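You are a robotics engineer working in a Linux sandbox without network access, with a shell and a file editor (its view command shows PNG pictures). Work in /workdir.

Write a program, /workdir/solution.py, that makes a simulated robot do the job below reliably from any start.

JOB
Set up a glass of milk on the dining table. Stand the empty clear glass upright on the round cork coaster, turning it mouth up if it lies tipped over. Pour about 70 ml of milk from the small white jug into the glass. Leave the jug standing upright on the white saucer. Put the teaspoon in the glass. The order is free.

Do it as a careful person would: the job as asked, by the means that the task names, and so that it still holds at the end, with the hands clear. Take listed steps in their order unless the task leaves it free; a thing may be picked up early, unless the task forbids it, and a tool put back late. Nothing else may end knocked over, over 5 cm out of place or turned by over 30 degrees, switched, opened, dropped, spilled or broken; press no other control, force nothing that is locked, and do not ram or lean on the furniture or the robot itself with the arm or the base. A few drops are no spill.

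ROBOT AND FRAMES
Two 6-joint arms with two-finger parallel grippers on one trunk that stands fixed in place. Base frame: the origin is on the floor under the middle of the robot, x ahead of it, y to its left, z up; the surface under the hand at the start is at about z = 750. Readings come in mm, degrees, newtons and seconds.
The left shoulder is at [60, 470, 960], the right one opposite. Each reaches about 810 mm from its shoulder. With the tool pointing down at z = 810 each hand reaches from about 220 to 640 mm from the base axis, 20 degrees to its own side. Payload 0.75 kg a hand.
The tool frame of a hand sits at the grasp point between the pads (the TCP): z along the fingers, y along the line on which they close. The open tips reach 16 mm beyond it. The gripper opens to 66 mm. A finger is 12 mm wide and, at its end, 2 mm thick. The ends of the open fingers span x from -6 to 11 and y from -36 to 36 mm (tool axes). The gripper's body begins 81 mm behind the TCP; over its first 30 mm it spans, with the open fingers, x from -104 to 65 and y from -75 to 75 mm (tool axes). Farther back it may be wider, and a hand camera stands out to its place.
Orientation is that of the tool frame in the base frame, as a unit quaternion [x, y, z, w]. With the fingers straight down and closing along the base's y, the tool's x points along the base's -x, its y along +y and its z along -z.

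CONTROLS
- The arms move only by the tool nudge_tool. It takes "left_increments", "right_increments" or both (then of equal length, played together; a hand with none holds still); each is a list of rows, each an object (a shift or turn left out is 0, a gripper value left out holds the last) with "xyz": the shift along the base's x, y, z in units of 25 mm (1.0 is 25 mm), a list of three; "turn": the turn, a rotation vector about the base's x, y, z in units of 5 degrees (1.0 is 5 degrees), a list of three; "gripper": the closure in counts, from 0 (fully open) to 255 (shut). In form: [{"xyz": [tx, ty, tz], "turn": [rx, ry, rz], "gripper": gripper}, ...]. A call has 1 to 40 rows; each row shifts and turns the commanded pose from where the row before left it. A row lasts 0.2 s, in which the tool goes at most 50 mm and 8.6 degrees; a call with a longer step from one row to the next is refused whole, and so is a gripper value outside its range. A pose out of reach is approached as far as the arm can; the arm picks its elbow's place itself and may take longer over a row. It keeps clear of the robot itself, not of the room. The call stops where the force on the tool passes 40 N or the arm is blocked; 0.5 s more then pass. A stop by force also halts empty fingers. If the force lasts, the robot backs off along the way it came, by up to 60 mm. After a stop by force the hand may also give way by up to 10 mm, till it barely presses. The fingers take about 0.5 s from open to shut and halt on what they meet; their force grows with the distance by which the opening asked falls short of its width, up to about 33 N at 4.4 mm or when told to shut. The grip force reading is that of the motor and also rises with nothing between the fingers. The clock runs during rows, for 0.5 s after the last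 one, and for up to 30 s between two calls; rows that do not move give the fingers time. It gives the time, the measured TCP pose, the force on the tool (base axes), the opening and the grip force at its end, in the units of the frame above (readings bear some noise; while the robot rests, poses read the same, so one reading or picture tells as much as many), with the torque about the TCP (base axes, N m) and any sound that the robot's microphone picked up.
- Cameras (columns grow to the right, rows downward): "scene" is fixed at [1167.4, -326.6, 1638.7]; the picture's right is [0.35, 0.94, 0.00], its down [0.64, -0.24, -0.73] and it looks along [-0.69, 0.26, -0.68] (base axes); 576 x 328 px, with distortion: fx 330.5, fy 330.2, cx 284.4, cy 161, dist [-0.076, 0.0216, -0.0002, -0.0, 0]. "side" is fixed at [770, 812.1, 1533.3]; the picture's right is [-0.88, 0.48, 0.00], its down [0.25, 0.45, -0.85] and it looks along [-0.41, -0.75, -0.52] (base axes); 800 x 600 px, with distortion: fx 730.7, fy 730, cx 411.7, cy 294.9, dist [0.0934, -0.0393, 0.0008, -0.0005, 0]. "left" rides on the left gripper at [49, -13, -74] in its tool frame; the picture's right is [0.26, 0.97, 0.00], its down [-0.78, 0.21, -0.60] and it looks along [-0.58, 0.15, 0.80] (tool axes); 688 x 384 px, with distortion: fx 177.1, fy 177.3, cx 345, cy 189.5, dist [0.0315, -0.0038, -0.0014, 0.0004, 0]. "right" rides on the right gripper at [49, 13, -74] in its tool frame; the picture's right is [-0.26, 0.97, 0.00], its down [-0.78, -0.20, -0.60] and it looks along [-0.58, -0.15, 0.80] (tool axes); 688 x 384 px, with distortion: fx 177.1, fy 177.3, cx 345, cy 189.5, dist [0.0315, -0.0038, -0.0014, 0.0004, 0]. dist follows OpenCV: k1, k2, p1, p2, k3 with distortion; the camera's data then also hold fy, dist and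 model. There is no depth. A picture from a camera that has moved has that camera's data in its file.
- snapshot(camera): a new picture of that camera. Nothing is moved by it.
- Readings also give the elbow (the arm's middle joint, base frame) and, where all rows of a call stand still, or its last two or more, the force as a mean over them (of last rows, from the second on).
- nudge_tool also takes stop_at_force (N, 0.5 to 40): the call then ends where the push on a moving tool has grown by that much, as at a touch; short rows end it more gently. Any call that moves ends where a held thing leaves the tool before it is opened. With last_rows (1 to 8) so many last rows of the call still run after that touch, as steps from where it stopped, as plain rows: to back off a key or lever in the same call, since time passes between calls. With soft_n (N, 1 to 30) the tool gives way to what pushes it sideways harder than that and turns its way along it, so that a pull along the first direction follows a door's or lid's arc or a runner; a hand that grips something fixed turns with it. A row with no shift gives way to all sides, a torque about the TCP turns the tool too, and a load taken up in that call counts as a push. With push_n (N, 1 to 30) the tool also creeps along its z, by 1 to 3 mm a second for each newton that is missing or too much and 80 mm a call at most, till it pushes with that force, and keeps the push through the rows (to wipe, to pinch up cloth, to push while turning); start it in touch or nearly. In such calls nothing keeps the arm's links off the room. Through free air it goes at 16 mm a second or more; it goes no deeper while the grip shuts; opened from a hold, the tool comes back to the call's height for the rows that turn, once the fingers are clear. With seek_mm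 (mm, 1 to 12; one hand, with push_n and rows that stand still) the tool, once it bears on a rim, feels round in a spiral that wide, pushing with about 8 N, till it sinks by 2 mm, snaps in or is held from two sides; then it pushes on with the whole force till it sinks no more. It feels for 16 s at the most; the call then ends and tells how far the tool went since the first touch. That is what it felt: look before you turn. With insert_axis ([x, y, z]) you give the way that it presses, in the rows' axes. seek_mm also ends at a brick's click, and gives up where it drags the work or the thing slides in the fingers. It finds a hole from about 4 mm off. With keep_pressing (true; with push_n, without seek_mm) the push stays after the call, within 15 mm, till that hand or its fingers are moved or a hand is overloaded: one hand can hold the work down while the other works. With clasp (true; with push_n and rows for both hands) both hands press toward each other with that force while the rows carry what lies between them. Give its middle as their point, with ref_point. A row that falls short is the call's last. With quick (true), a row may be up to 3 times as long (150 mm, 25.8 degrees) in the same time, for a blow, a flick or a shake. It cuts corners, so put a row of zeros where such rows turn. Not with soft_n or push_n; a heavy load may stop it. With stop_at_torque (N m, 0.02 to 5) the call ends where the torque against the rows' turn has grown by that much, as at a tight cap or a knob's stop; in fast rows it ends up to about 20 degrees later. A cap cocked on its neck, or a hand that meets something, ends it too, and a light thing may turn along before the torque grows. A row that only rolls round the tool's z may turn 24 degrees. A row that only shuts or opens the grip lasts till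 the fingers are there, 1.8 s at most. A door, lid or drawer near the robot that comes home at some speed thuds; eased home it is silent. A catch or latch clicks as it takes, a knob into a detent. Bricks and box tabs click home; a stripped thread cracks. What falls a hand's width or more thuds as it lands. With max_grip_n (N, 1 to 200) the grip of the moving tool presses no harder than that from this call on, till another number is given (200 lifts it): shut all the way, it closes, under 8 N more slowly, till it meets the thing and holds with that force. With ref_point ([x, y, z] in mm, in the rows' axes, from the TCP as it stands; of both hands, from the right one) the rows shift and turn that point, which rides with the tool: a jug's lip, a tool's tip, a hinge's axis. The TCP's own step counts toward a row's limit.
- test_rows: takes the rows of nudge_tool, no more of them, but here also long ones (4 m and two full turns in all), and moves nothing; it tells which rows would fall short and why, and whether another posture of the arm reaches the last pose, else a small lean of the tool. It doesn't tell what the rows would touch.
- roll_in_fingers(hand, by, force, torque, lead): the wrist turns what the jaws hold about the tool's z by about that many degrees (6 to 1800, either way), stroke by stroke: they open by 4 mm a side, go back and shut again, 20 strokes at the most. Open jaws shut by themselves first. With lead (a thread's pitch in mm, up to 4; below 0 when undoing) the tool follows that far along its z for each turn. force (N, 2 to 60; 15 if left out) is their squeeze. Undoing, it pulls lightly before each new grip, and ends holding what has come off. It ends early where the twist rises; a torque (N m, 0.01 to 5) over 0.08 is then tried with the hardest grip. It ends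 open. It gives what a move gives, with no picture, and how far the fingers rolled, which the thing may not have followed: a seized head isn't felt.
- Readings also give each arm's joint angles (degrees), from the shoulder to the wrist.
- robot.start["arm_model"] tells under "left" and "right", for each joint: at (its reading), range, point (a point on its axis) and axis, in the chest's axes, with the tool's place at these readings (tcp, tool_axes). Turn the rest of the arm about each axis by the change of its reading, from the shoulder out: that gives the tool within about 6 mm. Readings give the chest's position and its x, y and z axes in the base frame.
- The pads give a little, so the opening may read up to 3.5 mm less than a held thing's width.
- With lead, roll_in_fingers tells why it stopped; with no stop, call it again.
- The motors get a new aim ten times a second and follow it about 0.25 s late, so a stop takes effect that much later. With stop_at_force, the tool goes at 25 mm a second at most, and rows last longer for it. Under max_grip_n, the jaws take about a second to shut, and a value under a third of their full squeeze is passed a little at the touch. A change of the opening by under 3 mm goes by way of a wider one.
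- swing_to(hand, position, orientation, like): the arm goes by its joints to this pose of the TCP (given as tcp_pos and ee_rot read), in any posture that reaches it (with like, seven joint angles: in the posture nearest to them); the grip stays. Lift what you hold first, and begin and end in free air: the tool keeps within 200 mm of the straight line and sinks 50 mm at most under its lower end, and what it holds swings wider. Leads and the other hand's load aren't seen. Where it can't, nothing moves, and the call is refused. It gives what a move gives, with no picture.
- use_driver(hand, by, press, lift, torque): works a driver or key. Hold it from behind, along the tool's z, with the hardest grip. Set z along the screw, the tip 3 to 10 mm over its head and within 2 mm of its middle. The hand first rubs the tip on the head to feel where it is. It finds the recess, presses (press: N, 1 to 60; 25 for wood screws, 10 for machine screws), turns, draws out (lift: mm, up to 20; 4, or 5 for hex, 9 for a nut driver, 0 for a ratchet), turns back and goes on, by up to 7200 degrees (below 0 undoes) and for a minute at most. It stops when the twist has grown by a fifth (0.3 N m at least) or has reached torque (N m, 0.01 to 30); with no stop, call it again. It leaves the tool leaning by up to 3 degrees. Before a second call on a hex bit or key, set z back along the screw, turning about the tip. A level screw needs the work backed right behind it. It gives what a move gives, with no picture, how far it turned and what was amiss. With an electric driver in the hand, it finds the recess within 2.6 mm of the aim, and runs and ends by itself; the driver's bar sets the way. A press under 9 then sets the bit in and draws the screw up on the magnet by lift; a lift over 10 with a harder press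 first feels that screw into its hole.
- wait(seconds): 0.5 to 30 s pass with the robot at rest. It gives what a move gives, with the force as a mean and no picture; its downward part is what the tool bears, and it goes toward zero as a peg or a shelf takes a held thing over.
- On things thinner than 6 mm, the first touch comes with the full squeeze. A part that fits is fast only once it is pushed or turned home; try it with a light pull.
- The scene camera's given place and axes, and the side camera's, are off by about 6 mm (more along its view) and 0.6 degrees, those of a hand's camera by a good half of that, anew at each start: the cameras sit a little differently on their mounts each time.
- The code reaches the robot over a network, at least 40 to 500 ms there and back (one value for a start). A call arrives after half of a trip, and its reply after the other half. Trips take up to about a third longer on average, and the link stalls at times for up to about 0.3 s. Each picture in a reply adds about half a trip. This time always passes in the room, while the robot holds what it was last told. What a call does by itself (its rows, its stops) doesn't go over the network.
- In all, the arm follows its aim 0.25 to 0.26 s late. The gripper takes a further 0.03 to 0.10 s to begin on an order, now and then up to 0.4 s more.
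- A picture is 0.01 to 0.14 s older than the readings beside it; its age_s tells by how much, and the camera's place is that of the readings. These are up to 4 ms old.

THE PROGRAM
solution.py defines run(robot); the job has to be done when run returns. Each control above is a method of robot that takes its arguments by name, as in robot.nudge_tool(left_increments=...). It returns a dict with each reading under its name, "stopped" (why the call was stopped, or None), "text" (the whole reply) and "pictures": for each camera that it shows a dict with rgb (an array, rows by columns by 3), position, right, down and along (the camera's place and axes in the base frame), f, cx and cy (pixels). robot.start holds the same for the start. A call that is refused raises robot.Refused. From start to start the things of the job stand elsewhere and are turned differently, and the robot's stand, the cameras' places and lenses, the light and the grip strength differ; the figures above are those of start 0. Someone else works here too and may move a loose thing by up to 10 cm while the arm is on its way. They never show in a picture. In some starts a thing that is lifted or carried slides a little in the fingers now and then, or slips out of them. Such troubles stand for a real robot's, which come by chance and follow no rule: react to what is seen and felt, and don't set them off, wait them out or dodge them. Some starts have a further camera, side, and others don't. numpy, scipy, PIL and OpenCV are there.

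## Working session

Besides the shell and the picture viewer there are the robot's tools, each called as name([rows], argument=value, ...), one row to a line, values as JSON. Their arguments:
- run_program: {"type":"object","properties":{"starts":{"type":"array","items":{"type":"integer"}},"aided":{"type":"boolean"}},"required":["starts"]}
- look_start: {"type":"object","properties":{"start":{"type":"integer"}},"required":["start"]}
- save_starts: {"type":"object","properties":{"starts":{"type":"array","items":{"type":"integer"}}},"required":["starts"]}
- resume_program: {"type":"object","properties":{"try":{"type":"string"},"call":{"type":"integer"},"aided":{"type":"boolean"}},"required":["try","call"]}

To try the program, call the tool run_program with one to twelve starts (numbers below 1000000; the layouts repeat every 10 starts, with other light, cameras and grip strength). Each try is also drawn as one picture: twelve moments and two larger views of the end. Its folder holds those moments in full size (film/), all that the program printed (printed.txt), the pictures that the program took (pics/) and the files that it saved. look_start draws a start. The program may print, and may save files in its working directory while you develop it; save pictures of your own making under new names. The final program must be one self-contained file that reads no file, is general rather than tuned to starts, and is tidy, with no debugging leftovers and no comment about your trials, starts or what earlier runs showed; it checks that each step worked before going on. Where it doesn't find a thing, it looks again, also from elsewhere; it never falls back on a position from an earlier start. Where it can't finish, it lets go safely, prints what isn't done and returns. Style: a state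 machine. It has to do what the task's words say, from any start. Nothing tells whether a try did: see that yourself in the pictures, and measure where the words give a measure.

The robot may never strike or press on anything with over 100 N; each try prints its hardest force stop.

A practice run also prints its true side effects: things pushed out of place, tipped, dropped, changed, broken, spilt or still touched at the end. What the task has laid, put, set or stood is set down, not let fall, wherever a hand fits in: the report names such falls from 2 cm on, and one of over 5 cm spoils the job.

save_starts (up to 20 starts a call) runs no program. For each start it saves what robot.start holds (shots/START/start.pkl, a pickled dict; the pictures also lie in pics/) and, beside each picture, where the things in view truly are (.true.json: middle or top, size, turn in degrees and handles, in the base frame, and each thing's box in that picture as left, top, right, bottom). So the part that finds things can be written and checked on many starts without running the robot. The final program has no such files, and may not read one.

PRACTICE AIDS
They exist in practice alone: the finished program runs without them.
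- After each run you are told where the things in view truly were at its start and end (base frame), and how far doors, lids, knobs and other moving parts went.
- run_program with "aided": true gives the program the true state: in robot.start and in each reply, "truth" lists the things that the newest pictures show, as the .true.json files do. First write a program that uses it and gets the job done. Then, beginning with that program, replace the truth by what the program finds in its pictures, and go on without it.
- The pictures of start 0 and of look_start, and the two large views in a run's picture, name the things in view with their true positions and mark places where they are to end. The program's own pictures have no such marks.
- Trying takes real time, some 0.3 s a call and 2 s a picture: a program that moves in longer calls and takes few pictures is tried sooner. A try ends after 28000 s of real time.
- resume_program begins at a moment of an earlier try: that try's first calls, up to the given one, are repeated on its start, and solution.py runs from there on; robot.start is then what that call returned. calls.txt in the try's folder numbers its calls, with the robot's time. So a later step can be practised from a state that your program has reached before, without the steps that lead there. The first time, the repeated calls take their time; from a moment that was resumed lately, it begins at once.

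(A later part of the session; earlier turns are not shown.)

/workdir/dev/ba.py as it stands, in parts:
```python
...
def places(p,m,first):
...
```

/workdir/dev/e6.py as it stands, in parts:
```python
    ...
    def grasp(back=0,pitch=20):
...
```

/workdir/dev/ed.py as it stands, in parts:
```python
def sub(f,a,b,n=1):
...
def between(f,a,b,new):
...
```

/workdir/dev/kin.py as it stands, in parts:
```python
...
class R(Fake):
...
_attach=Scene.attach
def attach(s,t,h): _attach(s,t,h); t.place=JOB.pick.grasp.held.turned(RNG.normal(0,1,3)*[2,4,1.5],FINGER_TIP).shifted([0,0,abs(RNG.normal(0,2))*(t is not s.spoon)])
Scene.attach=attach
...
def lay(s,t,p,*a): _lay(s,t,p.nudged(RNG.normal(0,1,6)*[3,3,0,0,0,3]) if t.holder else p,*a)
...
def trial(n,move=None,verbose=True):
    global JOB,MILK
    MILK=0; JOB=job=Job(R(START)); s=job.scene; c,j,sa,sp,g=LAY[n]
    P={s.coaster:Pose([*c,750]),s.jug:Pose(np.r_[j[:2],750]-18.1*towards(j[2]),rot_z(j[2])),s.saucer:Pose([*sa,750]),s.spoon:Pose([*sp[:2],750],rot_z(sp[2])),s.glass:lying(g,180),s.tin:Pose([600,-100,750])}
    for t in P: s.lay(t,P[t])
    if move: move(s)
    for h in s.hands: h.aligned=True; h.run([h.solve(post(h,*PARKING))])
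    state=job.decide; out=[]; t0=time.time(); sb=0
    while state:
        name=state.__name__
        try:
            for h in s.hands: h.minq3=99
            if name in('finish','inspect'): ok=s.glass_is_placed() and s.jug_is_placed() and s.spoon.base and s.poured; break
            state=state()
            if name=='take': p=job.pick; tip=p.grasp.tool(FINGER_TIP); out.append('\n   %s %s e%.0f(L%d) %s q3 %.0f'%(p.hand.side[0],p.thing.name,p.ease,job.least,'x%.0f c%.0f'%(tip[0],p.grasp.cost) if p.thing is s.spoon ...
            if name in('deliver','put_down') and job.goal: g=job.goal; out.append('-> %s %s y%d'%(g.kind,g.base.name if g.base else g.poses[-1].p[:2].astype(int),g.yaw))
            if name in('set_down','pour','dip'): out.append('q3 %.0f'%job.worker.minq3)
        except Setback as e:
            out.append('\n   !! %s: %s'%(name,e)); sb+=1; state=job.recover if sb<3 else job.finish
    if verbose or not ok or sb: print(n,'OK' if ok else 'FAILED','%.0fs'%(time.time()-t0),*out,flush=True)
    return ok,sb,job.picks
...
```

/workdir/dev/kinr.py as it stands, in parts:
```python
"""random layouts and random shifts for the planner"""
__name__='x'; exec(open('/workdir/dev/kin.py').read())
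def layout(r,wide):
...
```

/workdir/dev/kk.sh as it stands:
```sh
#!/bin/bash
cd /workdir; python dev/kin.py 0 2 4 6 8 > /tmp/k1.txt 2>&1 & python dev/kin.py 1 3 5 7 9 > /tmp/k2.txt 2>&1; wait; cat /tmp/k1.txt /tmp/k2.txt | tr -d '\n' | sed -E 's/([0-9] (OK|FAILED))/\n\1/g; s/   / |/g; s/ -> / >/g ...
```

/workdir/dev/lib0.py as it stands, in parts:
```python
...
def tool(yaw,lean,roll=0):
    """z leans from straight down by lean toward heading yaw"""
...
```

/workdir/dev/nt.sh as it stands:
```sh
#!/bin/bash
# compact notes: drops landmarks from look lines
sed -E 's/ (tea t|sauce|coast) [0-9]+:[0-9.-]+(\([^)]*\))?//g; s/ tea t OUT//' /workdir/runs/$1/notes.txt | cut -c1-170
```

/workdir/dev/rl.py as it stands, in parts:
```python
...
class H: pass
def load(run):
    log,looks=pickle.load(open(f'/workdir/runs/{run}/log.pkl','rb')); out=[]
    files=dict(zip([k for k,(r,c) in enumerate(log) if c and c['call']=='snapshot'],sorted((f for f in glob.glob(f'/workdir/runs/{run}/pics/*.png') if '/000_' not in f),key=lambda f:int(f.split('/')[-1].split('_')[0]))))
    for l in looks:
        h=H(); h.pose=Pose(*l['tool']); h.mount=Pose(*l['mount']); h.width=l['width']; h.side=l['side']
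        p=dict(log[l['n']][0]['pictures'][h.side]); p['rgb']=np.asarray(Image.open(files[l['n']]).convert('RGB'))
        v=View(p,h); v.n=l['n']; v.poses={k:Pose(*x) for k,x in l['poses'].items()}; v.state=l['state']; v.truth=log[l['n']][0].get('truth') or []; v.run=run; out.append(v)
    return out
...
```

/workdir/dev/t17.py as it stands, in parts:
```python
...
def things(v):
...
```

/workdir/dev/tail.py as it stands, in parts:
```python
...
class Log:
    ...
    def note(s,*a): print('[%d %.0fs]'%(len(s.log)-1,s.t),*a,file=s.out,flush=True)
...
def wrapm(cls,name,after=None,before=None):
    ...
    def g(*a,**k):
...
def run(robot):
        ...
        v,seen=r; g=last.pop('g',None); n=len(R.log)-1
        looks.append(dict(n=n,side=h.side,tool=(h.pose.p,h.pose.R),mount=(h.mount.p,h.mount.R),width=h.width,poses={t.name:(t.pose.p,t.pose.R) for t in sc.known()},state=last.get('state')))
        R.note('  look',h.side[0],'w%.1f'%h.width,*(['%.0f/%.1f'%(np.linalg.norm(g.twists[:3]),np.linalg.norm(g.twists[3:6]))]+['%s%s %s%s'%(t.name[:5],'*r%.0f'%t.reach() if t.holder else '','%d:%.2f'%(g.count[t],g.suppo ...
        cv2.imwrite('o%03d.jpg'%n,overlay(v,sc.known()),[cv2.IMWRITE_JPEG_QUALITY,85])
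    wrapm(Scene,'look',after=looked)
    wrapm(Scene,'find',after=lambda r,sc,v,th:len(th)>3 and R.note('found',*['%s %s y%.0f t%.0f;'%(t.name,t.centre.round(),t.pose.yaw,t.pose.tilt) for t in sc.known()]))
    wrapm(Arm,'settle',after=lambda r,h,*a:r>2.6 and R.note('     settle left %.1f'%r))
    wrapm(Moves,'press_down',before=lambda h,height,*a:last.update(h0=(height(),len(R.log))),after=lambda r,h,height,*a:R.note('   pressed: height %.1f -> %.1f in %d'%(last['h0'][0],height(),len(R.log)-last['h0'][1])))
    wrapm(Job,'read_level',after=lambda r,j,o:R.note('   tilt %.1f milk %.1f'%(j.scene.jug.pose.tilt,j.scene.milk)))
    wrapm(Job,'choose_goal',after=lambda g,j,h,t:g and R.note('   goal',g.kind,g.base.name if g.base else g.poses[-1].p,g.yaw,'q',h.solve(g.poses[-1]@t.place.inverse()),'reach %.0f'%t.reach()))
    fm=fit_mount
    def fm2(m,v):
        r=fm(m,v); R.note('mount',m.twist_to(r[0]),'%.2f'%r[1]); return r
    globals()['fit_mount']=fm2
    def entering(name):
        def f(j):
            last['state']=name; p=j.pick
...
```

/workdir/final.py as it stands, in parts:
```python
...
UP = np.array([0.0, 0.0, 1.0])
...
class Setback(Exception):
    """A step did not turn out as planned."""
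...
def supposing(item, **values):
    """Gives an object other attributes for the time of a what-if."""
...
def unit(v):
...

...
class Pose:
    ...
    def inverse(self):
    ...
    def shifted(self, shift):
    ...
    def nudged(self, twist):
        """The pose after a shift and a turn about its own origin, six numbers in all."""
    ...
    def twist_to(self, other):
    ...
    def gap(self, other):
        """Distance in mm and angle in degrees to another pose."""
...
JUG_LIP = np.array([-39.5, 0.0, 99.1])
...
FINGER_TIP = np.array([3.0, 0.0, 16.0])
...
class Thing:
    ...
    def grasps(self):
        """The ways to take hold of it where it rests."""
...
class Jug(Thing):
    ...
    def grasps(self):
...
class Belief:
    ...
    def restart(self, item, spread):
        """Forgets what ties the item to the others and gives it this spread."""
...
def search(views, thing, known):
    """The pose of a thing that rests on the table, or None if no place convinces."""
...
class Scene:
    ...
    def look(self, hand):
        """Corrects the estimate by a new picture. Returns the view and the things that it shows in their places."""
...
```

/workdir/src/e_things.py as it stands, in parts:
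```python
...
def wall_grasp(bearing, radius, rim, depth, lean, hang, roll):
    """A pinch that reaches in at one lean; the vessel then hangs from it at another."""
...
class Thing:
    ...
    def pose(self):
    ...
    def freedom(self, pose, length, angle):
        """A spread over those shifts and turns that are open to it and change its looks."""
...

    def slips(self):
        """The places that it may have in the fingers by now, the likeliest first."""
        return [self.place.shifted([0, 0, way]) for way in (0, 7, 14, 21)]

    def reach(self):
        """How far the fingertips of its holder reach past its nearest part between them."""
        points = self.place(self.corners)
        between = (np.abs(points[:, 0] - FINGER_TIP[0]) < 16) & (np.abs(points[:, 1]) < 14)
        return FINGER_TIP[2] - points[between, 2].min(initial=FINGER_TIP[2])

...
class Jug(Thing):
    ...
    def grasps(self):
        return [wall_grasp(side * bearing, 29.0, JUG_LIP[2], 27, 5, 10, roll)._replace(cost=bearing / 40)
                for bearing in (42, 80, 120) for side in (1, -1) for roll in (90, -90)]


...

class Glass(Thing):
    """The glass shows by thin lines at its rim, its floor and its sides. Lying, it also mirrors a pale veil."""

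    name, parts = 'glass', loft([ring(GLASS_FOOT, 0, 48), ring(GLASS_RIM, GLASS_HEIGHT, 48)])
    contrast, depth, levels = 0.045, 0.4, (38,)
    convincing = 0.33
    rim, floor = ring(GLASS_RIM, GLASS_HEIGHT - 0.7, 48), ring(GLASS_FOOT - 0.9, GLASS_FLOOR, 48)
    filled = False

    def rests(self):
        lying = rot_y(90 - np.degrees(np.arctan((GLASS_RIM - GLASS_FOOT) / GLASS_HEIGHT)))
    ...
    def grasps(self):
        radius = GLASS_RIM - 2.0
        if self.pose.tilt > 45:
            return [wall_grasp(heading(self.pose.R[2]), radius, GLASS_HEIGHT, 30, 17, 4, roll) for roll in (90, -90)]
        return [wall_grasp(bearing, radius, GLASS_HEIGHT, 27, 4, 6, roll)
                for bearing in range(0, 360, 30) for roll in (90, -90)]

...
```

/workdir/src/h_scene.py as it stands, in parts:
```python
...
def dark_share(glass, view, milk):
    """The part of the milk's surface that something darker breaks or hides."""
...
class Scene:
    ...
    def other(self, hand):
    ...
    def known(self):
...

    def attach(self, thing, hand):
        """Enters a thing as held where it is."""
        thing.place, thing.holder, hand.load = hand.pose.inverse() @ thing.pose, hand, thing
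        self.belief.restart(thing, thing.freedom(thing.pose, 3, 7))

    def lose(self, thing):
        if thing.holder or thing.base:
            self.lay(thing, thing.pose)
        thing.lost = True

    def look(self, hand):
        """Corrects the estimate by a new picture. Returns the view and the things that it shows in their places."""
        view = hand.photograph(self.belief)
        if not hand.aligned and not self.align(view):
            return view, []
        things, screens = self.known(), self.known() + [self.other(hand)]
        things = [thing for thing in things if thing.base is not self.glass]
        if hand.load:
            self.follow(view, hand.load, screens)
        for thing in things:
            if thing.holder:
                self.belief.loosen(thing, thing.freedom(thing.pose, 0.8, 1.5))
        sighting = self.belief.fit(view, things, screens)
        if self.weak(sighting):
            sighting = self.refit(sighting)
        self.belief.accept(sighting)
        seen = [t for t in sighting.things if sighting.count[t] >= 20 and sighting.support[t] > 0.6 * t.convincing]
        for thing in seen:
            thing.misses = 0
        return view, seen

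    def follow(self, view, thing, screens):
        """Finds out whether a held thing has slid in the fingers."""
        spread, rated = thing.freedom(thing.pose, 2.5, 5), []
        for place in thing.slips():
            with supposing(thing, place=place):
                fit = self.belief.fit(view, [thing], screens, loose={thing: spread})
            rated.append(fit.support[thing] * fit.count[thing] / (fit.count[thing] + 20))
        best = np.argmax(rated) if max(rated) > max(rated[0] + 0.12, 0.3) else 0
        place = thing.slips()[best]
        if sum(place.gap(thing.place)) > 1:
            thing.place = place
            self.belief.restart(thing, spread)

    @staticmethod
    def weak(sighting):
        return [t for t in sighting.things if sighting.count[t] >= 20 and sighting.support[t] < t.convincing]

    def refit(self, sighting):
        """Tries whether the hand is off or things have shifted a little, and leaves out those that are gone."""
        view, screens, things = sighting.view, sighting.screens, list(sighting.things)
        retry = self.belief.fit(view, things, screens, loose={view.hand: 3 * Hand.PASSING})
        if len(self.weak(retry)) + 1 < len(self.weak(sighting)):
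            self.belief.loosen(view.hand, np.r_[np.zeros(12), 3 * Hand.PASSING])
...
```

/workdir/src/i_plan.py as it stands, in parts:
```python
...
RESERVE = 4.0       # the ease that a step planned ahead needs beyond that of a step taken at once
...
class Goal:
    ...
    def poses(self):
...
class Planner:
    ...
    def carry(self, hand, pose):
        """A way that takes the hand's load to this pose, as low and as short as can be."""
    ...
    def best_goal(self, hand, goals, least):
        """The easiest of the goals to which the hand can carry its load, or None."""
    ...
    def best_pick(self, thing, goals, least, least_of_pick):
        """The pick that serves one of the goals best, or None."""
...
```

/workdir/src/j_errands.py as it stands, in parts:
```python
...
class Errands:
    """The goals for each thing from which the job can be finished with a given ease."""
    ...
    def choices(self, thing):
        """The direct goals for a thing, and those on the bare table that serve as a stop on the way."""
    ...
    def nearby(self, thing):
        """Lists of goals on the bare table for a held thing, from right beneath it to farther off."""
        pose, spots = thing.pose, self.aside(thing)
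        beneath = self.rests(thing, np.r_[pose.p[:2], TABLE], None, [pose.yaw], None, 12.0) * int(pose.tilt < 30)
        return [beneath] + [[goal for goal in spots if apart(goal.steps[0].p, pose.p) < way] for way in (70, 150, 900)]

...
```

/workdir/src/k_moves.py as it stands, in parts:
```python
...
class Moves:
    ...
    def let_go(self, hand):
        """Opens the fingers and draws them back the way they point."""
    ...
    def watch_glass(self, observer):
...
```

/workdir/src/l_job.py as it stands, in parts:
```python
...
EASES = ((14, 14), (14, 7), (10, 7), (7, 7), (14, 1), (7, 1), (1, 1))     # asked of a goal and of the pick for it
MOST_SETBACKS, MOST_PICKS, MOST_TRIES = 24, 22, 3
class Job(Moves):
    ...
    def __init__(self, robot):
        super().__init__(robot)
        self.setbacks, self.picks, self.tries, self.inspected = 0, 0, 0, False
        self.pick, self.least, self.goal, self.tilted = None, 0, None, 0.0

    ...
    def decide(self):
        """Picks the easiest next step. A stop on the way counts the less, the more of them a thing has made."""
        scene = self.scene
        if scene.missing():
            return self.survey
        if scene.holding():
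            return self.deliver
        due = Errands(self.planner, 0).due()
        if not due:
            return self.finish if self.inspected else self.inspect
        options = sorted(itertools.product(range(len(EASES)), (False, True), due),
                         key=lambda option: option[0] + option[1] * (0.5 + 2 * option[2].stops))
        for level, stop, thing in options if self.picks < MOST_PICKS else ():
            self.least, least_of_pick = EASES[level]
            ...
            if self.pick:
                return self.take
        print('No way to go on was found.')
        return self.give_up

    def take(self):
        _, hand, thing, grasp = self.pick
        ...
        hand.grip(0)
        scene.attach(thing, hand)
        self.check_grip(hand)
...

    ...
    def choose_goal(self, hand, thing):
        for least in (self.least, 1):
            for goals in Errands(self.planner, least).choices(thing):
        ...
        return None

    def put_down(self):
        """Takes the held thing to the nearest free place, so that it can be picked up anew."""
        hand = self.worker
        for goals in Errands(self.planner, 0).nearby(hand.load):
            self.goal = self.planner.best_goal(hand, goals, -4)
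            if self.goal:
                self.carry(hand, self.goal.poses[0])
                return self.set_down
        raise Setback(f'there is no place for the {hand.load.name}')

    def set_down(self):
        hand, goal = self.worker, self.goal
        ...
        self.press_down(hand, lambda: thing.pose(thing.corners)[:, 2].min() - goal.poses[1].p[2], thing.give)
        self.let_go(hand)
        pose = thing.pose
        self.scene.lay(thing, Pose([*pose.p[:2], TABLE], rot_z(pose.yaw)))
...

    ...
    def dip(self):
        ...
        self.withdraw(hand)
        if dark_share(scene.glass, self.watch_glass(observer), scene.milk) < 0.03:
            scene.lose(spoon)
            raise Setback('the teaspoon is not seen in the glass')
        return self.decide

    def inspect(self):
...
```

run_program(starts=[50,52,54,57,58,61,63,69], aided=true)

```text
start 50: the program ran to its end; ended at 505 s after 356 calls; force stops 0; side effects: teaspoon is still touched; picture: runs/014_start50/film.png
truly, at the start (base frame, mm): tumbler middle [445.0, -113.0, 788.0], turned -71.0 degrees; coaster top [403.0, 176.0, 756.0], turned -98.0 degrees; milk jug middle [371.0, -311.0, 800.0], turned 88.0 degrees; saucer top [626.0, -424.0, 756.0], turned 64.0 degrees; teaspoon middle [454.0, -15.0, 757.0], turned -138.0 degrees
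truly, at the end (base frame, mm): tumbler middle [404.0, 173.0, 802.0], turned -71.0 degrees; coaster top [406.0, 174.0, 756.0], turned -98.0 degrees; milk jug middle [625.0, -442.0, 806.0], turned -104.0 degrees; saucer top [626.0, -424.0, 756.0], turned 64.0 degrees; teaspoon middle [342.0, -3.0, 791.0], turned -110.0 degrees; coaster middle [406.0, 174.0, 753.0], turned -98.0 degrees; tea tin middle [600.0, -100.0, 806.0], turned 0.0 degrees; lid middle [600.0, -100.0, 857.0], turned 0.0 degrees
Setback: a pose is out of reach of the right arm.
Setback: there is no place for the teaspoon.
Setback: there is no place for the teaspoon.
Setback: there is no place for the teaspoon.
Setback: there is no place for the teaspoon.
Setback: there is no place for the teaspoon.
Setback: there is no place for the teaspoon.
Setback: there is no place for the teaspoon.
Setback: there is no place for the teaspoon.
Setback: there is no place for the teaspoon.
Setback: there is no place for the teaspoon.
Setback: there is no place for the teaspoon.
Setback: there is no place for the teaspoon.
Setback: there is no place for the teaspoon.
Setback: there is no place for the teaspoon.
Setback: there is no place for the teaspoon.
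Setback: there is no place for the teaspoon.
Setback: there is no place for the teaspoon.
Setback: there is no place for the teaspoon.
Setback: there is no place for the teaspoon.
Setback: there is no place for the teaspoon.
Setback: there is no place for the teaspoon.
Setback: there is no place for the teaspoon.
Setback: there is no place for the teaspoon.
Not done: the teaspoon in the glass. The glass holds 67 ml.

start 52: the program ran to its end; ended at 1122 s after 1184 calls; force stops 0; side effects: none; picture: runs/014_start52/film.png
truly, at the start (base frame, mm): tumbler middle [482.0, -103.0, 787.0], turned -64.0 degrees; coaster top [304.0, 41.0, 756.0], turned -82.0 degrees; milk jug middle [399.0, -157.0, 800.0], turned 133.0 degrees; saucer top [651.0, -286.0, 756.0], turned -92.0 degrees; teaspoon middle [441.0, 163.0, 757.0], turned 112.0 degrees
truly, at the end (base frame, mm): tumbler middle [307.0, 42.0, 802.0], turned -37.0 degrees; coaster top [304.0, 42.0, 756.0], turned -83.0 degrees; milk jug middle [431.0, -184.0, 800.0], turned 119.0 degrees; saucer top [651.0, -286.0, 756.0], turned -92.0 degrees; teaspoon middle [441.0, 163.0, 757.0], turned 112.0 degrees
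No way to go on was found.
Not done: about 70 ml of milk in the glass; the jug on the saucer; the teaspoon in the glass. The glass holds 0 ml.

start 54: the program ran to its end; ended at 487 s after 365 calls; force stops 0; side effects: none; picture: runs/014_start54/film.png
truly, at the start (base frame, mm): tumbler middle [479.0, -86.0, 788.0], turned 82.0 degrees; coaster top [313.0, -30.0, 756.0], turned 45.0 degrees; milk jug middle [311.0, -177.0, 800.0], turned 97.0 degrees; saucer top [536.0, -406.0, 756.0], turned 51.0 degrees; teaspoon middle [443.0, 161.0, 757.0], turned -173.0 degrees; lid middle [600.0, -100.0, 857.0], turned 0.0 degrees; coaster middle [313.0, -30.0, 753.0], turned 45.0 degrees
truly, at the end (base frame, mm): tumbler middle [315.0, -31.0, 802.0], turned -66.0 degrees; coaster top [314.0, -28.0, 756.0], turned 45.0 degrees; milk jug middle [543.0, -424.0, 806.0], turned -74.0 degrees; saucer top [536.0, -406.0, 756.0], turned 51.0 degrees; teaspoon middle [311.0, -44.0, 823.0], turned 60.0 degrees; saucer middle [536.0, -406.0, 760.0], turned 51.0 degrees
Done. The glass holds 65 ml.

start 57: the program ran to its end; ended at 1595 s after 1308 calls; force stops 0; side effects: none; picture: runs/014_start57/film.png
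truly, at the start (base frame, mm): tumbler middle [479.0, -86.0, 788.0], turned 82.0 degrees; coaster top [251.0, 135.0, 756.0], turned -67.0 degrees; milk jug middle [412.0, -349.0, 800.0], turned -83.0 degrees; saucer top [652.0, -283.0, 756.0], turned -114.0 degrees; teaspoon middle [635.0, 123.0, 757.0], turned 157.0 degrees; lid middle [600.0, -100.0, 857.0], turned 0.0 degrees
truly, at the end (base frame, mm): tumbler middle [295.0, -45.0, 796.0], turned -80.0 degrees; coaster top [251.0, 135.0, 756.0], turned -67.0 degrees; milk jug middle [499.0, -133.0, 800.0], turned 62.0 degrees; saucer top [652.0, -283.0, 756.0], turned -114.0 degrees; teaspoon middle [635.0, 123.0, 757.0], turned 157.0 degrees; coaster middle [251.0, 135.0, 753.0], turned -67.0 degrees
Setback: the right arm was stopped: stopped in row 1 (right hand): the held thing left the tool; the commanded pose is now the measured one.
No way to go on was found.
Not done: the glass on the coaster; the jug on the saucer; the teaspoon in the glass. The glass holds 65 ml.

start 58: the program ran to its end; ended at 1441 s after 1212 calls; force stops 0; side effects: none; picture: runs/014_start58/film.png
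truly, at the start (base frame, mm): tumbler middle [479.0, -86.0, 788.0], turned 82.0 degrees; coaster top [319.0, 170.0, 756.0], turned -96.0 degrees; milk jug middle [319.0, -273.0, 800.0], turned -84.0 degrees; saucer top [664.0, -396.0, 756.0], turned -123.0 degrees; teaspoon middle [473.0, 184.0, 757.0], turned 81.0 degrees
truly, at the end (base frame, mm): tumbler middle [289.0, -47.0, 796.0], turned -67.0 degrees; coaster top [319.0, 170.0, 756.0], turned -96.0 degrees; milk jug middle [502.0, -208.0, 800.0], turned -29.0 degrees; saucer top [664.0, -396.0, 756.0], turned -123.0 degrees; teaspoon middle [473.0, 184.0, 757.0], turned 81.0 degrees; coaster middle [319.0, 170.0, 753.0], turned -96.0 degrees
No way to go on was found.
Not done: the glass on the coaster; the jug on the saucer; the teaspoon in the glass. The glass holds 69 ml.

start 61: the program ran to its end; ended at 479 s after 379 calls; force stops 0; side effects: none; picture: runs/014_start61/film.png
truly, at the start (base frame, mm): tumbler middle [479.0, -86.0, 788.0], turned 82.0 degrees; coaster top [339.0, 80.0, 756.0], turned 164.0 degrees; milk jug middle [319.0, -188.0, 800.0], turned 7.0 degrees; saucer top [542.0, -344.0, 756.0], turned -27.0 degrees; teaspoon middle [466.0, 147.0, 757.0], turned -60.0 degrees
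truly, at the end (base frame, mm): tumbler middle [341.0, 78.0, 802.0], turned -49.0 degrees; coaster top [341.0, 77.0, 756.0], turned 164.0 degrees; milk jug middle [553.0, -359.0, 806.0], turned -60.0 degrees; saucer top [542.0, -344.0, 756.0], turned -27.0 degrees; teaspoon middle [349.0, 88.0, 823.0], turned -137.0 degrees; saucer middle [542.0, -344.0, 760.0], turned -27.0 degrees
Done. The glass holds 65 ml.

start 63: the program ran to its end; ended at 342 s after 280 calls; force stops 1, the hardest at 46 N; side effects: teaspoon is still touched; picture: runs/014_start63/film.png
truly, at the start (base frame, mm): tumbler middle [479.0, -86.0, 788.0], turned 82.0 degrees; coaster top [298.0, -36.0, 756.0], turned -55.0 degrees; milk jug middle [463.0, -225.0, 800.0], turned 91.0 degrees; saucer top [627.0, -268.0, 756.0], turned 115.0 degrees; teaspoon middle [563.0, 28.0, 757.0], turned 136.0 degrees; lid middle [600.0, -100.0, 857.0], turned 0.0 degrees; coaster middle [298.0, -36.0, 753.0], turned -55.0 degrees
truly, at the end (base frame, mm): tumbler middle [303.0, -33.0, 802.0], turned -62.0 degrees; coaster top [298.0, -35.0, 756.0], turned -55.0 degrees; milk jug middle [634.0, -284.0, 806.0], turned -76.0 degrees; saucer top [627.0, -268.0, 756.0], turned 115.0 degrees; teaspoon middle [438.0, 4.0, 771.0], turned 87.0 degrees; coaster middle [298.0, -35.0, 753.0], turned -55.0 degrees; tea tin middle [600.0, -100.0, 806.0], turned 0.0 degrees; lid middle [600.0, -100.0, 857.0], turned 0.0 degrees; saucer middle [627.0, -268.0, 760.0], turned 115.0 degrees
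Setback: the left arm was stopped: stopped in row 1 (left hand): the force on the tool passed its limit at 46 N (the readings are from after the stop); the commanded pose is now the measured one.
Setback: there is no place for the teaspoon.
Setback: there is no place for the teaspoon.
Setback: there is no place for the teaspoon.
Setback: there is no place for the teaspoon.
Setback: there is no place for the teaspoon.
Setback: there is no place for the teaspoon.
Setback: there is no place for the teaspoon.
Setback: there is no place for the teaspoon.
Setback: there is no place for the teaspoon.
Setback: there is no place for the teaspoon.
Setback: there is no place for the teaspoon.
Setback: there is no place for the teaspoon.
Setback: there is no place for the teaspoon.
Setback: there is no place for the teaspoon.
Setback: there is no place for the teaspoon.
Setback: there is no place for the teaspoon.
Setback: there is no place for the teaspoon.
Setback: there is no place for the teaspoon.
Setback: there is no place for the teaspoon.
Setback: there is no place for the teaspoon.
Setback: there is no place for the teaspoon.
Setback: there is no place for the teaspoon.
Setback: there is no place for the teaspoon.
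Not done: the teaspoon in the glass. The glass holds 71 ml.

start 69: the program ran to its end; ended at 502 s after 363 calls; force stops 0; side effects: none; picture: runs/014_start69/film.png
truly, at the start (base frame, mm): tumbler middle [479.0, -86.0, 788.0], turned 82.0 degrees; coaster top [367.0, -23.0, 756.0], turned -134.0 degrees; milk jug middle [309.0, -271.0, 800.0], turned -12.0 degrees; saucer top [498.0, -466.0, 756.0], turned 81.0 degrees; teaspoon middle [571.0, 181.0, 757.0], turned -78.0 degrees
truly, at the end (base frame, mm): tumbler middle [371.0, -20.0, 802.0], turned -63.0 degrees; coaster top [367.0, -22.0, 756.0], turned -134.0 degrees; milk jug middle [504.0, -484.0, 806.0], turned -74.0 degrees; saucer top [498.0, -466.0, 756.0], turned 81.0 degrees; teaspoon middle [383.0, -16.0, 823.0], turned -179.0 degrees; saucer middle [498.0, -466.0, 760.0], turned 81.0 degrees
Done. The glass holds 69 ml.
```

```bash
cd /workdir && for s in 52 57 58; do echo "## $s"; dev/nt.sh 014_start$s | grep -E "== take|== put|goal|PRINT" | sed -E 's/tip \[[^]]*\]//; s/ +/ /g' | cut -c1-100 | sed -n 5,16p; done; for s in 50 63; do echo "## $s"; dev/nt.sh 014_start$s | grep -v "no place\|== recover\|== deliver\|== put" | tail -14 | sed -E 's/ +/ /g' | cut -c1-130; done; awk '$2!="OK" || $4>0' /tmp/kr.txt | cut -c1-170; wc -l /tmp/kr.txt
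```

```text
## 52
[130 160s] == take right jug ease 25 cost 1 [32.8 32.8 85.2 -1.1 66.8 47.4]
[157 185s] goal rest [ 440. -200. 750.] 120 q [35.3 32.4 86. 5. 59.2 42. ] reach 28
[181 207s] == take right jug ease 25 cost 1 [37.5 37.9 75.8 -0.8 71. 51.6]
[209 231s] goal rest [ 440. -150. 750.] 120 q [40.7 37.9 75.7 2.4 63.8 46.6] reach 27
[235 255s] == take right jug ease 22 cost 1 [41.7 44.4 63.7 -0.4 76.8 55.2]
[262 278s] goal rest [ 440. -150. 750.] 120 q [41.1 41.6 68.5 0.9 72.2 53.4] reach 25
[287 301s] == take right jug ease 22 cost 1 [41.7 44.5 63.5 -0.4 76.9 55.5]
[312 322s] goal rest [ 390. -100. 750.] 120 q [48.4 37.3 77.5 2.8 61.2 55.4] reach 29
[336 345s] == take right jug ease 20 cost 1 [49.7 45.4 61.8 0.2 78. 62.6]
[360 366s] goal rest [ 390. -100. 750.] 120 q [48.5 41.3 69. 2.4 71.5 56.3] reach 25
[383 386s] == take right jug ease 20 cost 1 [49.4 45.3 62. 0.1 78. 63.3]
[409 409s] goal rest [ 390. -100. 750.] 120 q [48. 38.2 75.6 3.6 63.3 56.7] reach 28
## 57
[231 324s] goal rest [ 390. -100. 750.] 330 q [45. 33.6 83.3 0.8 63.8 31.6] reach 26
[255 362s] == take right jug ease 22 cost 1 [ 44.4 44.3 63.8 5.6 77.2 -57.5]
[284 393s] PRINT Setback: the right arm was stopped: stopped in row 1 (right hand): the held thing l
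[309 431s] == take right jug ease 25 cost 1 [41.4 34.6 82.1 8.6 62.4 18.8]
[338 464s] goal rest [ 440. -150. 750.] 330 q [36.5 34.8 81.1 1. 65.4 22.3] reach 27
[368 512s] == take right jug ease 20 cost 1 [ 36.9 44.9 62.5 4.9 78.2 -64.7]
[398 542s] goal rest [ 490. -200. 750.] 330 q [ 29.9 41.8 68.4 2.3 68.5 -64.7] reach 26
[419 583s] == take right jug ease 25 cost 1 [25.2 36.6 78.3 8.5 65.3 5.1]
[443 607s] goal rest [ 490. -200. 750.] 0 q [ 27.8 38.1 75. 3. 65.9 -11. ] reach 26
[471 654s] == take right jug ease 25 cost 1 [ 25.9 42.1 67.9 7.9 72.8 -22.6]
[500 681s] goal rest [ 440. -100. 750.] 30 q [ 41.1 43.7 64.7 1.8 69.3 -28.7] reach 27
[521 724s] == take right jug ease 17 cost 2 [ 47.7 47. 58.6 -2.1 77.4 -150.4]
## 58
[220 328s] goal rest [ 490. -200. 750.] 300 q [ 29. 33. 83.7 3.7 60.8 -150.7] reach 23
[242 353s] == take right jug ease 25 cost 1 [27.2 32.8 85.2 7.5 58.6 33.2]
[261 380s] goal rest [ 490. -250. 750.] 300 q [25. 31.9 86.7 -0.2 63.4 37.6] reach 27
[283 404s] == take right jug ease 25 cost 1 [22. 29.3 91.4 7.6 56.5 28.4]
[307 430s] goal rest [ 490. -300. 750.] 300 q [19.9 29.1 92. -1.7 60.9 33.6] reach 28
[327 453s] == take right jug ease 25 cost 1 [16. 26.9 95.7 7.8 55. 22.1]
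[355 482s] goal rest [ 490. -350. 750.] 300 q [13.2 25.9 97.1 0.2 56.9 25. ] reach 26
[376 507s] == take right jug ease 25 cost 1 [ 12.6 34.3 82.3 4.8 67.4 -62.8]
[401 536s] goal rest [ 490. -250. 750.] 330 q [ 26.9 34.8 81.6 0.4 58.1 -76.4] reach 28
[422 561s] == take right jug ease 25 cost 1 [21. 33.2 84.5 8.1 62. -2.4]
[443 586s] goal rest [ 490. -250. 750.] 330 q [23.9 32.6 85. 1.1 61.9 7.2] reach 26
[462 607s] == take right jug ease 25 cost 1 [20.7 33. 84.9 8.3 62.1 -2.5]
## 50
[327 473s] force right 29 [50.9, 49.6, 0.0, 65.5, -4.9, 46.1, 11.9]
[337 483s] look r w20.0 0/0.3 teasp 189:0.55(-3,0,0)
[346 492s] pressed: height 5.9 -> 1.9 in 4
[348 494s] look r w5.8 1/0.1 teasp*r1 142:0.51(-1,1,-8 t12/19) glass 10:0.48(1,1,0)
[350 497s] force right 29 [50.8, 51.9, 0.0, 61.8, -5.4, 47.2, 11.7]
[351 497s] look r w5.7 1/0.2 teasp*r0 140:0.52(-0,1,-8 t12/20) glass 30:1.00(1,1,0)
[351 497s] goal rest [340. 0. 750.] 240 q [59.5 51.1 64.6 0.4 56.4 -0.4] reach 0
[353 501s] look r w5.7 1/0.2 teasp*r0 141:0.72(-1,3,-9 t3/21)
[353 501s] == set_down
[355 503s] look r w1.9 0/0.0 teasp*r1 150:0.47(0,3,-6 t88/89)
[355 503s] PRINT Setback: a pose is out of reach of the right arm.
[356 505s] == give_up
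[356 505s] == finish
[356 505s] PRINT Not done: the teaspoon in the glass. The glass holds 67 ml.
## 63
[254 314s] look l w19.9 1/0.4 teasp 189:0.57(-1,2,0)
[260 318s] look l w19.9 1/0.2 teasp 213:0.58(-1,2,0)
[268 325s] pressed: height 5.6 -> -0.5 in 4
[270 327s] look l w4.9 0/0.0 teasp*r15 97:0.76(-1,2,-1 t5/19)
[273 329s] look l w4.9 0/0.0 teasp*r16 98:0.84(-2,3,0 t7/19)
[273 329s] goal rest [440. 0. 750.] 90 q [ -41.6 53. 69.9 -42. 43.2 -107.4] reach 16
[275 333s] look l w4.9 4/0.2 teasp*r14 107:0.32(-4,-2,-2 t2/11) glass 136:0.48(-0,0,0)
[275 333s] == set_down
[277 334s] look l w4.9 1/0.2 teasp*r34 79:0.52(-3,-2,-0 t27/9) glass 128:0.35(-0,0,0)
[279 340s] STOP stopped in row 1 (left hand): the force on the tool passed its limit at 46 N (the readings are from after the stop
[279 340s] PRINT Setback: the left arm was stopped: stopped in row 1 (left hand): the force on the tool passed its limit at 46 N (
[280 342s] == give_up
[280 342s] == finish
[280 342s] PRINT Not done: the teaspoon in the glass. The glass holds 71 ml.
22 FAILED sb 0 picks 2 q3 44 3s coast(309,5,0) jug(297,-215,165) sauce(663,-291,0) teasp(608,-9,-160) glass(446,-107,87)
36 FAILED sb 0 picks 2 q3 58 3s coast(279,50,0) jug(440,-286,-114) sauce(582,-358,0) teasp(615,31,51) glass(460,-98,87)
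41 FAILED sb 0 picks 4 q3 66 4s coast(491,90,0) jug(331,-199,-54) sauce(554,-363,0) teasp(561,51,-136) glass(478,-114,87)
59 FAILED sb 0 picks 3 q3 67 4s coast(344,146,0) jug(326,-258,67) sauce(524,-423,0) teasp(634,2,-24) glass(472,-126,87)
69 FAILED sb 0 picks 2 q3 82 225s coast(359,125,0) jug(294,-351,-166) sauce(723,-360,0) teasp(619,42,169) glass(466,-88,87)
83 FAILED sb 3 picks 4 q3 68 7s coast(392,83,0) jug(480,-265,56) sauce(568,-464,0) teasp(492,77,116) glass(465,-119,87)
95 FAILED sb 0 picks 0 q3 0 68s coast(337,165,0) jug(322,-264,148) sauce(576,-436,0) teasp(596,146,150) glass(380,-148,87)
99 FAILED sb 0 picks 3 q3 69 4s coast(447,67,0) jug(422,-325,108) sauce(614,-375,0) teasp(618,72,-136) glass(468,-98,87)
105 FAILED sb 3 picks 4 q3 62 7s coast(352,183,0) jug(302,-238,143) sauce(530,-284,0) teasp(480,128,103) glass(473,-121,87)
107 FAILED sb 0 picks 3 q3 53 3s coast(354,67,0) jug(365,-202,177) sauce(508,-383,0) teasp(638,15,-66) glass(434,-32,87)
108 FAILED sb 0 picks 3 q3 72 3s coast(387,102,0) jug(321,-262,86) sauce(508,-370,0) teasp(619,73,-137) glass(466,-110,87)
115 FAILED sb 0 picks 3 q3 58 4s coast(386,158,0) jug(432,-235,146) sauce(647,-413,0) teasp(615,-18,1) glass(445,-86,87)
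120 /tmp/kr.txt
```

```bash
cd /workdir && cat > /tmp/j.py <<'E'
exec(open('/workdir/dev/rl.py').read())
import re
for run in ('014_start52','014_start58','014_start57','014_start54'):
    N=open(f'runs/{run}/notes.txt').read(); V={v.n:v for v in load(run)}
    for n in [int(m[1]) for m in re.finditer(r'\[(\d+) \d+s\] == deliver',N)][1:6]:
        v=V.get(n)
        if v is None or 'jug*' not in re.search(r'\[%d \d+s\]   look.*'%n,N)[0]: continue
        held=v.tool.inverse()@v.poses['jug']; g=min(Jug().grasps(),key=lambda g:sum(g.held.gap(held)))
        print(run[9:],n,'tip',held.inverse()(FINGER_TIP).round(),'turn vs nominal (tool axes)',g.held.twist_to(held)[3:].round(),'tool x·handle %.1f'%(g.held.R[0,0]))
E
python /tmp/j.py; grep mount runs/014_start5[278]/notes.txt | cut -c17-
```

```text
/notes.txt:[5 8s] mount [ 3.   1.9 -3.8 -0.1  0.2  0. ] 0.88
/notes.txt:[10 13s] mount [ 0.2 -0.5  1.8  0.4  0.1  0.3] 0.80
/notes.txt:[5 7s] mount [ 5.1 -0.2 -8.1 -0.5  0.2 -0.3] 0.86
/notes.txt:[10 13s] mount [ 1.2 -0.3 -7.3  0.4  0.1 -0.3] 0.93
/notes.txt:[5 8s] mount [ 0.5 -0.4  2.3 -0.3  0.9 -0.1] 0.79
/notes.txt:[10 15s] mount [-2.6 -3.  -5.2  0.4  0.2  0.3] 0.86bash:  5285 Killed                     python /tmp/j.py
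```

```bash
cd /workdir && sed -i 's/^def load(run):/def load(run,only=None):/; s/^    for l in looks:/    for l in (l for l in looks if only is None or l["n"] in only):/' dev/rl.py && cat > /tmp/j.py <<'E'
exec(open('/workdir/dev/rl.py').read())
import re
for run in ('014_start52','014_start58','014_start57','014_start54'):
    N=open(f'runs/{run}/notes.txt').read(); ns=[int(m[1]) for m in re.finditer(r'\[(\d+) \d+s\] == deliver',N)][1:6]
    for v in load(run,ns):
        n=v.n
        if 'jug*' not in re.search(r'\[%d \d+s\]   look.*'%n,N)[0]: continue
        held=v.tool.inverse()@v.poses['jug']; g=min(Jug().grasps(),key=lambda g:sum(g.held.gap(held)))
        print(run[9:],n,'tip',held.inverse()(FINGER_TIP).round(),'turn vs nominal (tool axes)',g.held.twist_to(held)[3:].round(),'tool x·handle %.1f'%(g.held.R[0,0]))
E
python /tmp/j.py; du -sh runs; df -h /workdir | tail -1; free -g | head -2
```

```text
52 157 tip [ 22. -18.  71.] turn vs nominal (tool axes) [14.  1.  4.] tool x·handle 0.7
52 209 tip [ 22. -17.  73.] turn vs nominal (tool axes) [13.  3.  6.] tool x·handle 0.7
52 262 tip [ 20. -19.  74.] turn vs nominal (tool axes) [8. 0. 0.] tool x·handle 0.7
52 312 tip [ 22. -18.  70.] turn vs nominal (tool axes) [14.  3.  5.] tool x·handle 0.7
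58 111 tip [ 22. -17.  73.] turn vs nominal (tool axes) [12.  1.  5.] tool x·handle 0.7
58 219 tip [ 22. -16.  77.] turn vs nominal (tool axes) [7. 0. 8.] tool x·handle 0.7
58 261 tip [ 20. -18.  72.] turn vs nominal (tool axes) [-14.   0.  -2.] tool x·handle -0.7
58 307 tip [ 20. -19.  71.] turn vs nominal (tool axes) [-14.   1.  -3.] tool x·handle -0.7
58 355 tip [ 20. -18.  73.] turn vs nominal (tool axes) [-12.   1.  -1.] tool x·handle -0.7
57 121 tip [ 20. -18.  73.] turn vs nominal (tool axes) [-12.   1.  -3.] tool x·handle -0.7
57 230 tip [ 20. -18.  73.] turn vs nominal (tool axes) [-12.   1.  -3.] tool x·handle -0.7
57 338 tip [ 20. -18.  72.] turn vs nominal (tool axes) [-12.   1.  -2.] tool x·handle -0.7
57 398 tip [22. 17. 73.] turn vs nominal (tool axes) [-13.   1.  -7.] tool x·handle 0.7
57 443 tip [ 18. -20.  74.] turn vs nominal (tool axes) [-11.   3.  -9.] tool x·handle -0.7
54 144 tip [ 21. -19.  71.] turn vs nominal (tool axes) [-14.   0.  -2.] tool x·handle -0.7
54 247 tip [ 21. -19.  72.] turn vs nominal (tool axes) [-14.   1.  -3.] tool x·handle -0.7
2.3G	runs
/dev/vda        252G  3.9G   78G   5% /
               total        used        free      shared  buff/cache   available
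Mem:               3           0           3           0           0           3
```

```bash
cd /workdir && cat > /tmp/j.py <<'E'
exec(open('/workdir/dev/rl.py').read())
import re,collections
out=collections.defaultdict(list)
for run in [r.split('/')[-1] for r in glob.glob('runs/01[34]_*')]:
    N=open(f'runs/{run}/notes.txt').read(); ns=[int(m[1]) for m in re.finditer(r'\[(\d+) \d+s\] == (deliver|set_down)',N)][:8]
    for v in load(run,ns):
        m=re.search(r'(jug|glass)\*',re.search(r'\[%d \d+s\]   look.*'%v.n,N)[0])
        if not m or v.width>10: continue
        t=(v.tool.inverse()@v.poses[m[1]]).inverse(); tip=t(FINGER_TIP); z=t.R[:,2]; r=unit([*tip[:2],0])
        out[m[1]+(' lying' if v.poses[m[1]].tilt>45 else ' first' if v.n<80 else '')].append([np.degrees(np.arctan2(-z@r,-z[2])),np.degrees(np.arcsin(z@np.cross(UP,r))),np.hypot(*tip[:2]),tip[2],v.width])
for k,a in out.items(): print(k,len(a),'hang, side, radius, z, width\n',np.percentile(a,[10,50,90],axis=0).round(1))
E
python /tmp/j.py
```

```text
jug first 8 hang, side, radius, z, width
 [[-5.6 -1.  27.3 70.9  4.3]
 [-4.4 -0.  27.7 71.9  4.4]
 [-3.7  1.  27.8 72.3  4.8]]
glass lying 15 hang, side, radius, z, width
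 [[ 2.4 -2.5 35.1 62.2  2.9]
 [ 3.3 -0.2 36.1 64.8  3.7]
 [ 5.2  3.5 38.6 68.5  4. ]]
glass 11 hang, side, radius, z, width
 [[ 1.9 -3.6 34.1 64.   2.9]
 [ 2.8  1.8 36.4 66.8  3.4]
 [ 3.1  2.3 38.1 67.8  3.9]]
jug 64 hang, side, radius, z, width
 [[-4.3 -2.1 27.3 71.4  3.8]
 [-2.7  0.2 27.7 72.4  4.6]
 [ 2.6  2.  28.2 76.5  4.8]]
glass first 12 hang, side, radius, z, width
 [[ 2.3 -1.1 35.4 62.2  3.1]
 [ 3.1  0.6 35.8 63.6  3.8]
 [ 3.6  6.8 36.8 67.6  4.1]]
```

```bash
cd /workdir && cat > /tmp/f.py <<'E'
exec(open('/workdir/dev/ed.py').read())
sub('e_things.py',"wall_grasp(side * bearing, 29.0, JUG_LIP[2], 27, 5, 10, roll)","wall_grasp(side * bearing, 28.5, JUG_LIP[2], 27, 5, -3, roll)")
sub('e_things.py',"GLASS_HEIGHT, 30, 17, 4, roll)","GLASS_HEIGHT, 30, 17, 3, roll)")
sub('e_things.py',"GLASS_HEIGHT, 27, 4, 6, roll)","GLASS_HEIGHT, 27, 4, 3, roll)")
between('e_things.py','''
    def slips(self):
        """It swivels''',"\n\nclass Glass",'')
between('e_things.py','''    def slips(self):
        """The places''',"    def reach(self):",'')
sub('e_things.py',"        points = self.place(self.corners)\n","        points = self.place(np.vstack([self.corners, self.skin]))\n")
between('h_scene.py',"        things, screens = self.known(), self.known() + [self.other(hand)]","        for thing in things:\n            if thing.holder:",'''        things, screens = self.known(), self.known() + [self.other(hand)]
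        if self.spoon.holder or self.spoon.base:        # off the table its mirroring outline misleads
            things.remove(self.spoon)
        if hand.load in things:
            self.follow(view, hand.load, screens)
''')
between('h_scene.py',"        spread, rated = thing.freedom(thing.pose, 2.5, 5), []","    @staticmethod\n    def weak(",'''        places = [thing.place.shifted([0, 0, way]) for way in (0, 7, 14, 21)]
        spread, rated = thing.freedom(thing.pose, 2.5, 5), []
        for place in places:
            with supposing(thing, place=place):
                fit = self.belief.fit(view, [thing], screens, loose={thing: spread})
            rated.append(fit.support[thing] * fit.count[thing] / (fit.count[thing] + 20))
        if max(rated) > max(rated[0] + 0.12, 0.3):
            thing.place = places[np.argmax(rated)]
            self.belief.restart(thing, spread)

''')
between('h_scene.py',"    def attach(self","    def lose(",'''    def attach(self, thing, hand, grasp):
        """Enters a thing as held, halfway between where it was and how it will hang."""
        before = hand.pose.inverse() @ thing.pose
        thing.place = grasp.held.nudged(grasp.held.twist_to(before) * (thing is not self.spoon) / 2)
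        thing.holder, hand.load = hand, thing
        self.belief.restart(thing, thing.freedom(thing.pose, 3, 7))

''')
sub('l_job.py',"scene.attach(thing, hand)","scene.attach(thing, hand, grasp)")
between('l_job.py',"        options = sorted(itertools.product(range(len(EASES))","        print('No way to go on",'''        for least, least_of_pick, thing, goals in self.options(due) if self.picks < MOST_PICKS else ():
            self.pick = self.planner.best_pick(thing, goals, least, least_of_pick)
            if self.pick:
                return self.take
''')
sub('l_job.py','''"""Picks the easiest next step. A stop on the way counts the less, the more of them a thing has made."""''','''"""Chooses the next step."""''')
sub('l_job.py',"    def take(self):",'''    def options(self, things):
        """The things' goals, from easy to hard. A stop on the way ranks the lower, the more a thing has made."""
        order = sorted(itertools.product(range(len(EASES)), (False, True), things),
                       key=lambda option: option[0] + option[1] * (0.5 + 2 * option[2].stops))
        errands = lru_cache(None)(lambda least, thing: Errands(self.planner, least).choices(thing))
        for level, stop, thing in order:
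            yield (*EASES[level], thing, errands(EASES[level][0], thing)[stop])

    def take(self):''')
between('l_job.py',"        for least in (self.least, 1):","    def put_down(",'''        for least, _, _, goals in self.options([thing]):
            goal = self.planner.best_goal(hand, goals, least - RESERVE)
            if goal:
                return goal
        return None

''')
sub('l_job.py',"self.pick, self.least, self.goal, self.tilted = None, 0, None, 0.0","self.pick, self.goal, self.tilted = None, None, 0.0")
between('l_job.py',"        hand = self.worker\n        for goals in Errands(self.planner, 0).nearby","    def set_down(",'''        hand = self.worker
        nearby = Errands(self.planner, 0).nearby(hand.load)
        found = (self.planner.best_goal(hand, goals, -4) for goals in nearby[hand.load.pose.tilt > 30:])
        self.goal = next(filter(None, found), nearby[0][0])
        self.carry(hand, self.goal.poses[0])
        return self.set_down

''')
sub('j_errands.py',"None, 12.0) * int(pose.tilt < 30)","None, 12.0)")
sub('l_job.py',"""        self.let_go(hand)
        scene.lay(spoon,""","""        self.check_dipped(observer)
        self.let_go(hand)
        scene.lay(spoon,""")
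sub('l_job.py',"""        if dark_share(scene.glass, self.watch_glass(observer), scene.milk) < 0.03:
            scene.lose(spoon)
            raise Setback('the teaspoon is not seen in the glass')
        return self.decide
""",'''        self.check_dipped(observer)
        return self.decide

    def check_dipped(self, observer):
        scene = self.scene
        if dark_share(scene.glass, self.watch_glass(observer), scene.milk) < 0.02:
            self.planner.blind.append(observer.pose)
            if not scene.spoon.holder:
                scene.lose(scene.spoon)
            raise Setback('the teaspoon is not seen in the milk')
''')
k='/workdir/dev/kin.py'
sub(k,"def attach(s,t,h): _attach(s,t,h);","def attach(s,t,h,g): _attach(s,t,h,g);")
sub(k,"e%.0f(L%d) %s","e%.0f %s"); sub(k,"p.ease,job.least,","p.ease,")
sub(k,"*[2,4,1.5],FINGER_TIP)","*[3,2,3]*(t is not s.spoon),FINGER_TIP)")
sub('/workdir/dev/tail.py',"    wrapm(Job,'read_level'","    ds=dark_share; globals()['dark_share']=lambda *a:(R.note('   dark %.3f'%ds(*a)),ds(*a))[1]\n    wrapm(Job,'read_level'")
E
python /tmp/f.py && ./mk.sh && dev/kk.sh | cut -c1-330
```

```text
0 OK 7s | r glass e25 b180q99 >rest [290 -50] y90q92 | r jug e25 b-42q93 >pour glass y330q80 >rest saucer y225q41 | l glass e25 b0q69 >rest coaster y120q98 | r spoon e25 x3 c3q67 >rest [390 |0] y240q77 | l spoon e23 x-48 c0q59 >dip glass y240q73
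2 FAILED 8s | r jug e25 b42q97 >rest [ 440 -250] y120q97 | r glass e25 b180q97 >rest [ 290 -100] y90q99 | r jug e25 b42q99 | !! deliver: the left hand finds no place to watch the glass from | !! deliver: the left hand finds no place to watch the glass from | !! deliver: the left hand finds no place to watch the glass from
4 OK 11s | r jug e25 b42q99 >rest [ 290 -200] y90q99 | r glass e11 b180q98 >rest coaster y105q77 | r jug e25 b-42q78 >pour glass y330q72 >rest saucer y285q82 | l spoon e25 x-48 c0q71 >dip glass y45q66
6 OK 5s | r glass e25 b180q98 >rest coaster y90q70 | r jug e25 b-42q74 >pour glass y330q55 >rest saucer y300q69 | l spoon e19 x-11 c16q61 >rest [490 100] y30q79 | l spoon e24 x-48 c0q62 >dip glass y45q67
8 OK 22s | r glass e25 b180q98 >rest [290 -50] y90q90 | r jug e25 b42q93 >pour glass y330q70 >rest saucer y150q35 | l glass e25 b0q67 >rest coaster y105q99 | l spoon e25 x-48 c0q71 >dip glass y30q92
1 OK 4s | r glass e16 b180q98 >rest [290 -50] y90q92 | r jug e25 b42q92 >pour glass y330q75 >rest saucer y300q69 | l glass e25 b0q69 >rest coaster y105q91 | l spoon e25 x-48 c0q87 >dip glass y45q83
3 OK 56s | r glass e25 b180q98 >rest coaster y105q83 | r jug e25 b-42q71 >pour glass y330q73 >rest saucer y210q26 | l spoon e17 x2 c12q61 >rest [440  50] y90q74 | l spoon e25 x-13 c3q68 >rest [440  50] y90q71 | r spoon e22 x-34 c6q67 >dip glass y150q67
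5 OK 6s | r glass e25 b180q99 >rest coaster y90q75 | r jug e25 b-42q77 >pour glass y330q50 >rest saucer y240q53 | l spoon e13 x2 c12q61 >rest [490 150] y240q71 | l spoon e25 x-48 c0q68 >dip glass y180q68Traceback (most recent call last):  File "/workdir/dev/kin.py", line 50, in <module> | for n in map(int,sys.argv[1:] or range(1
```

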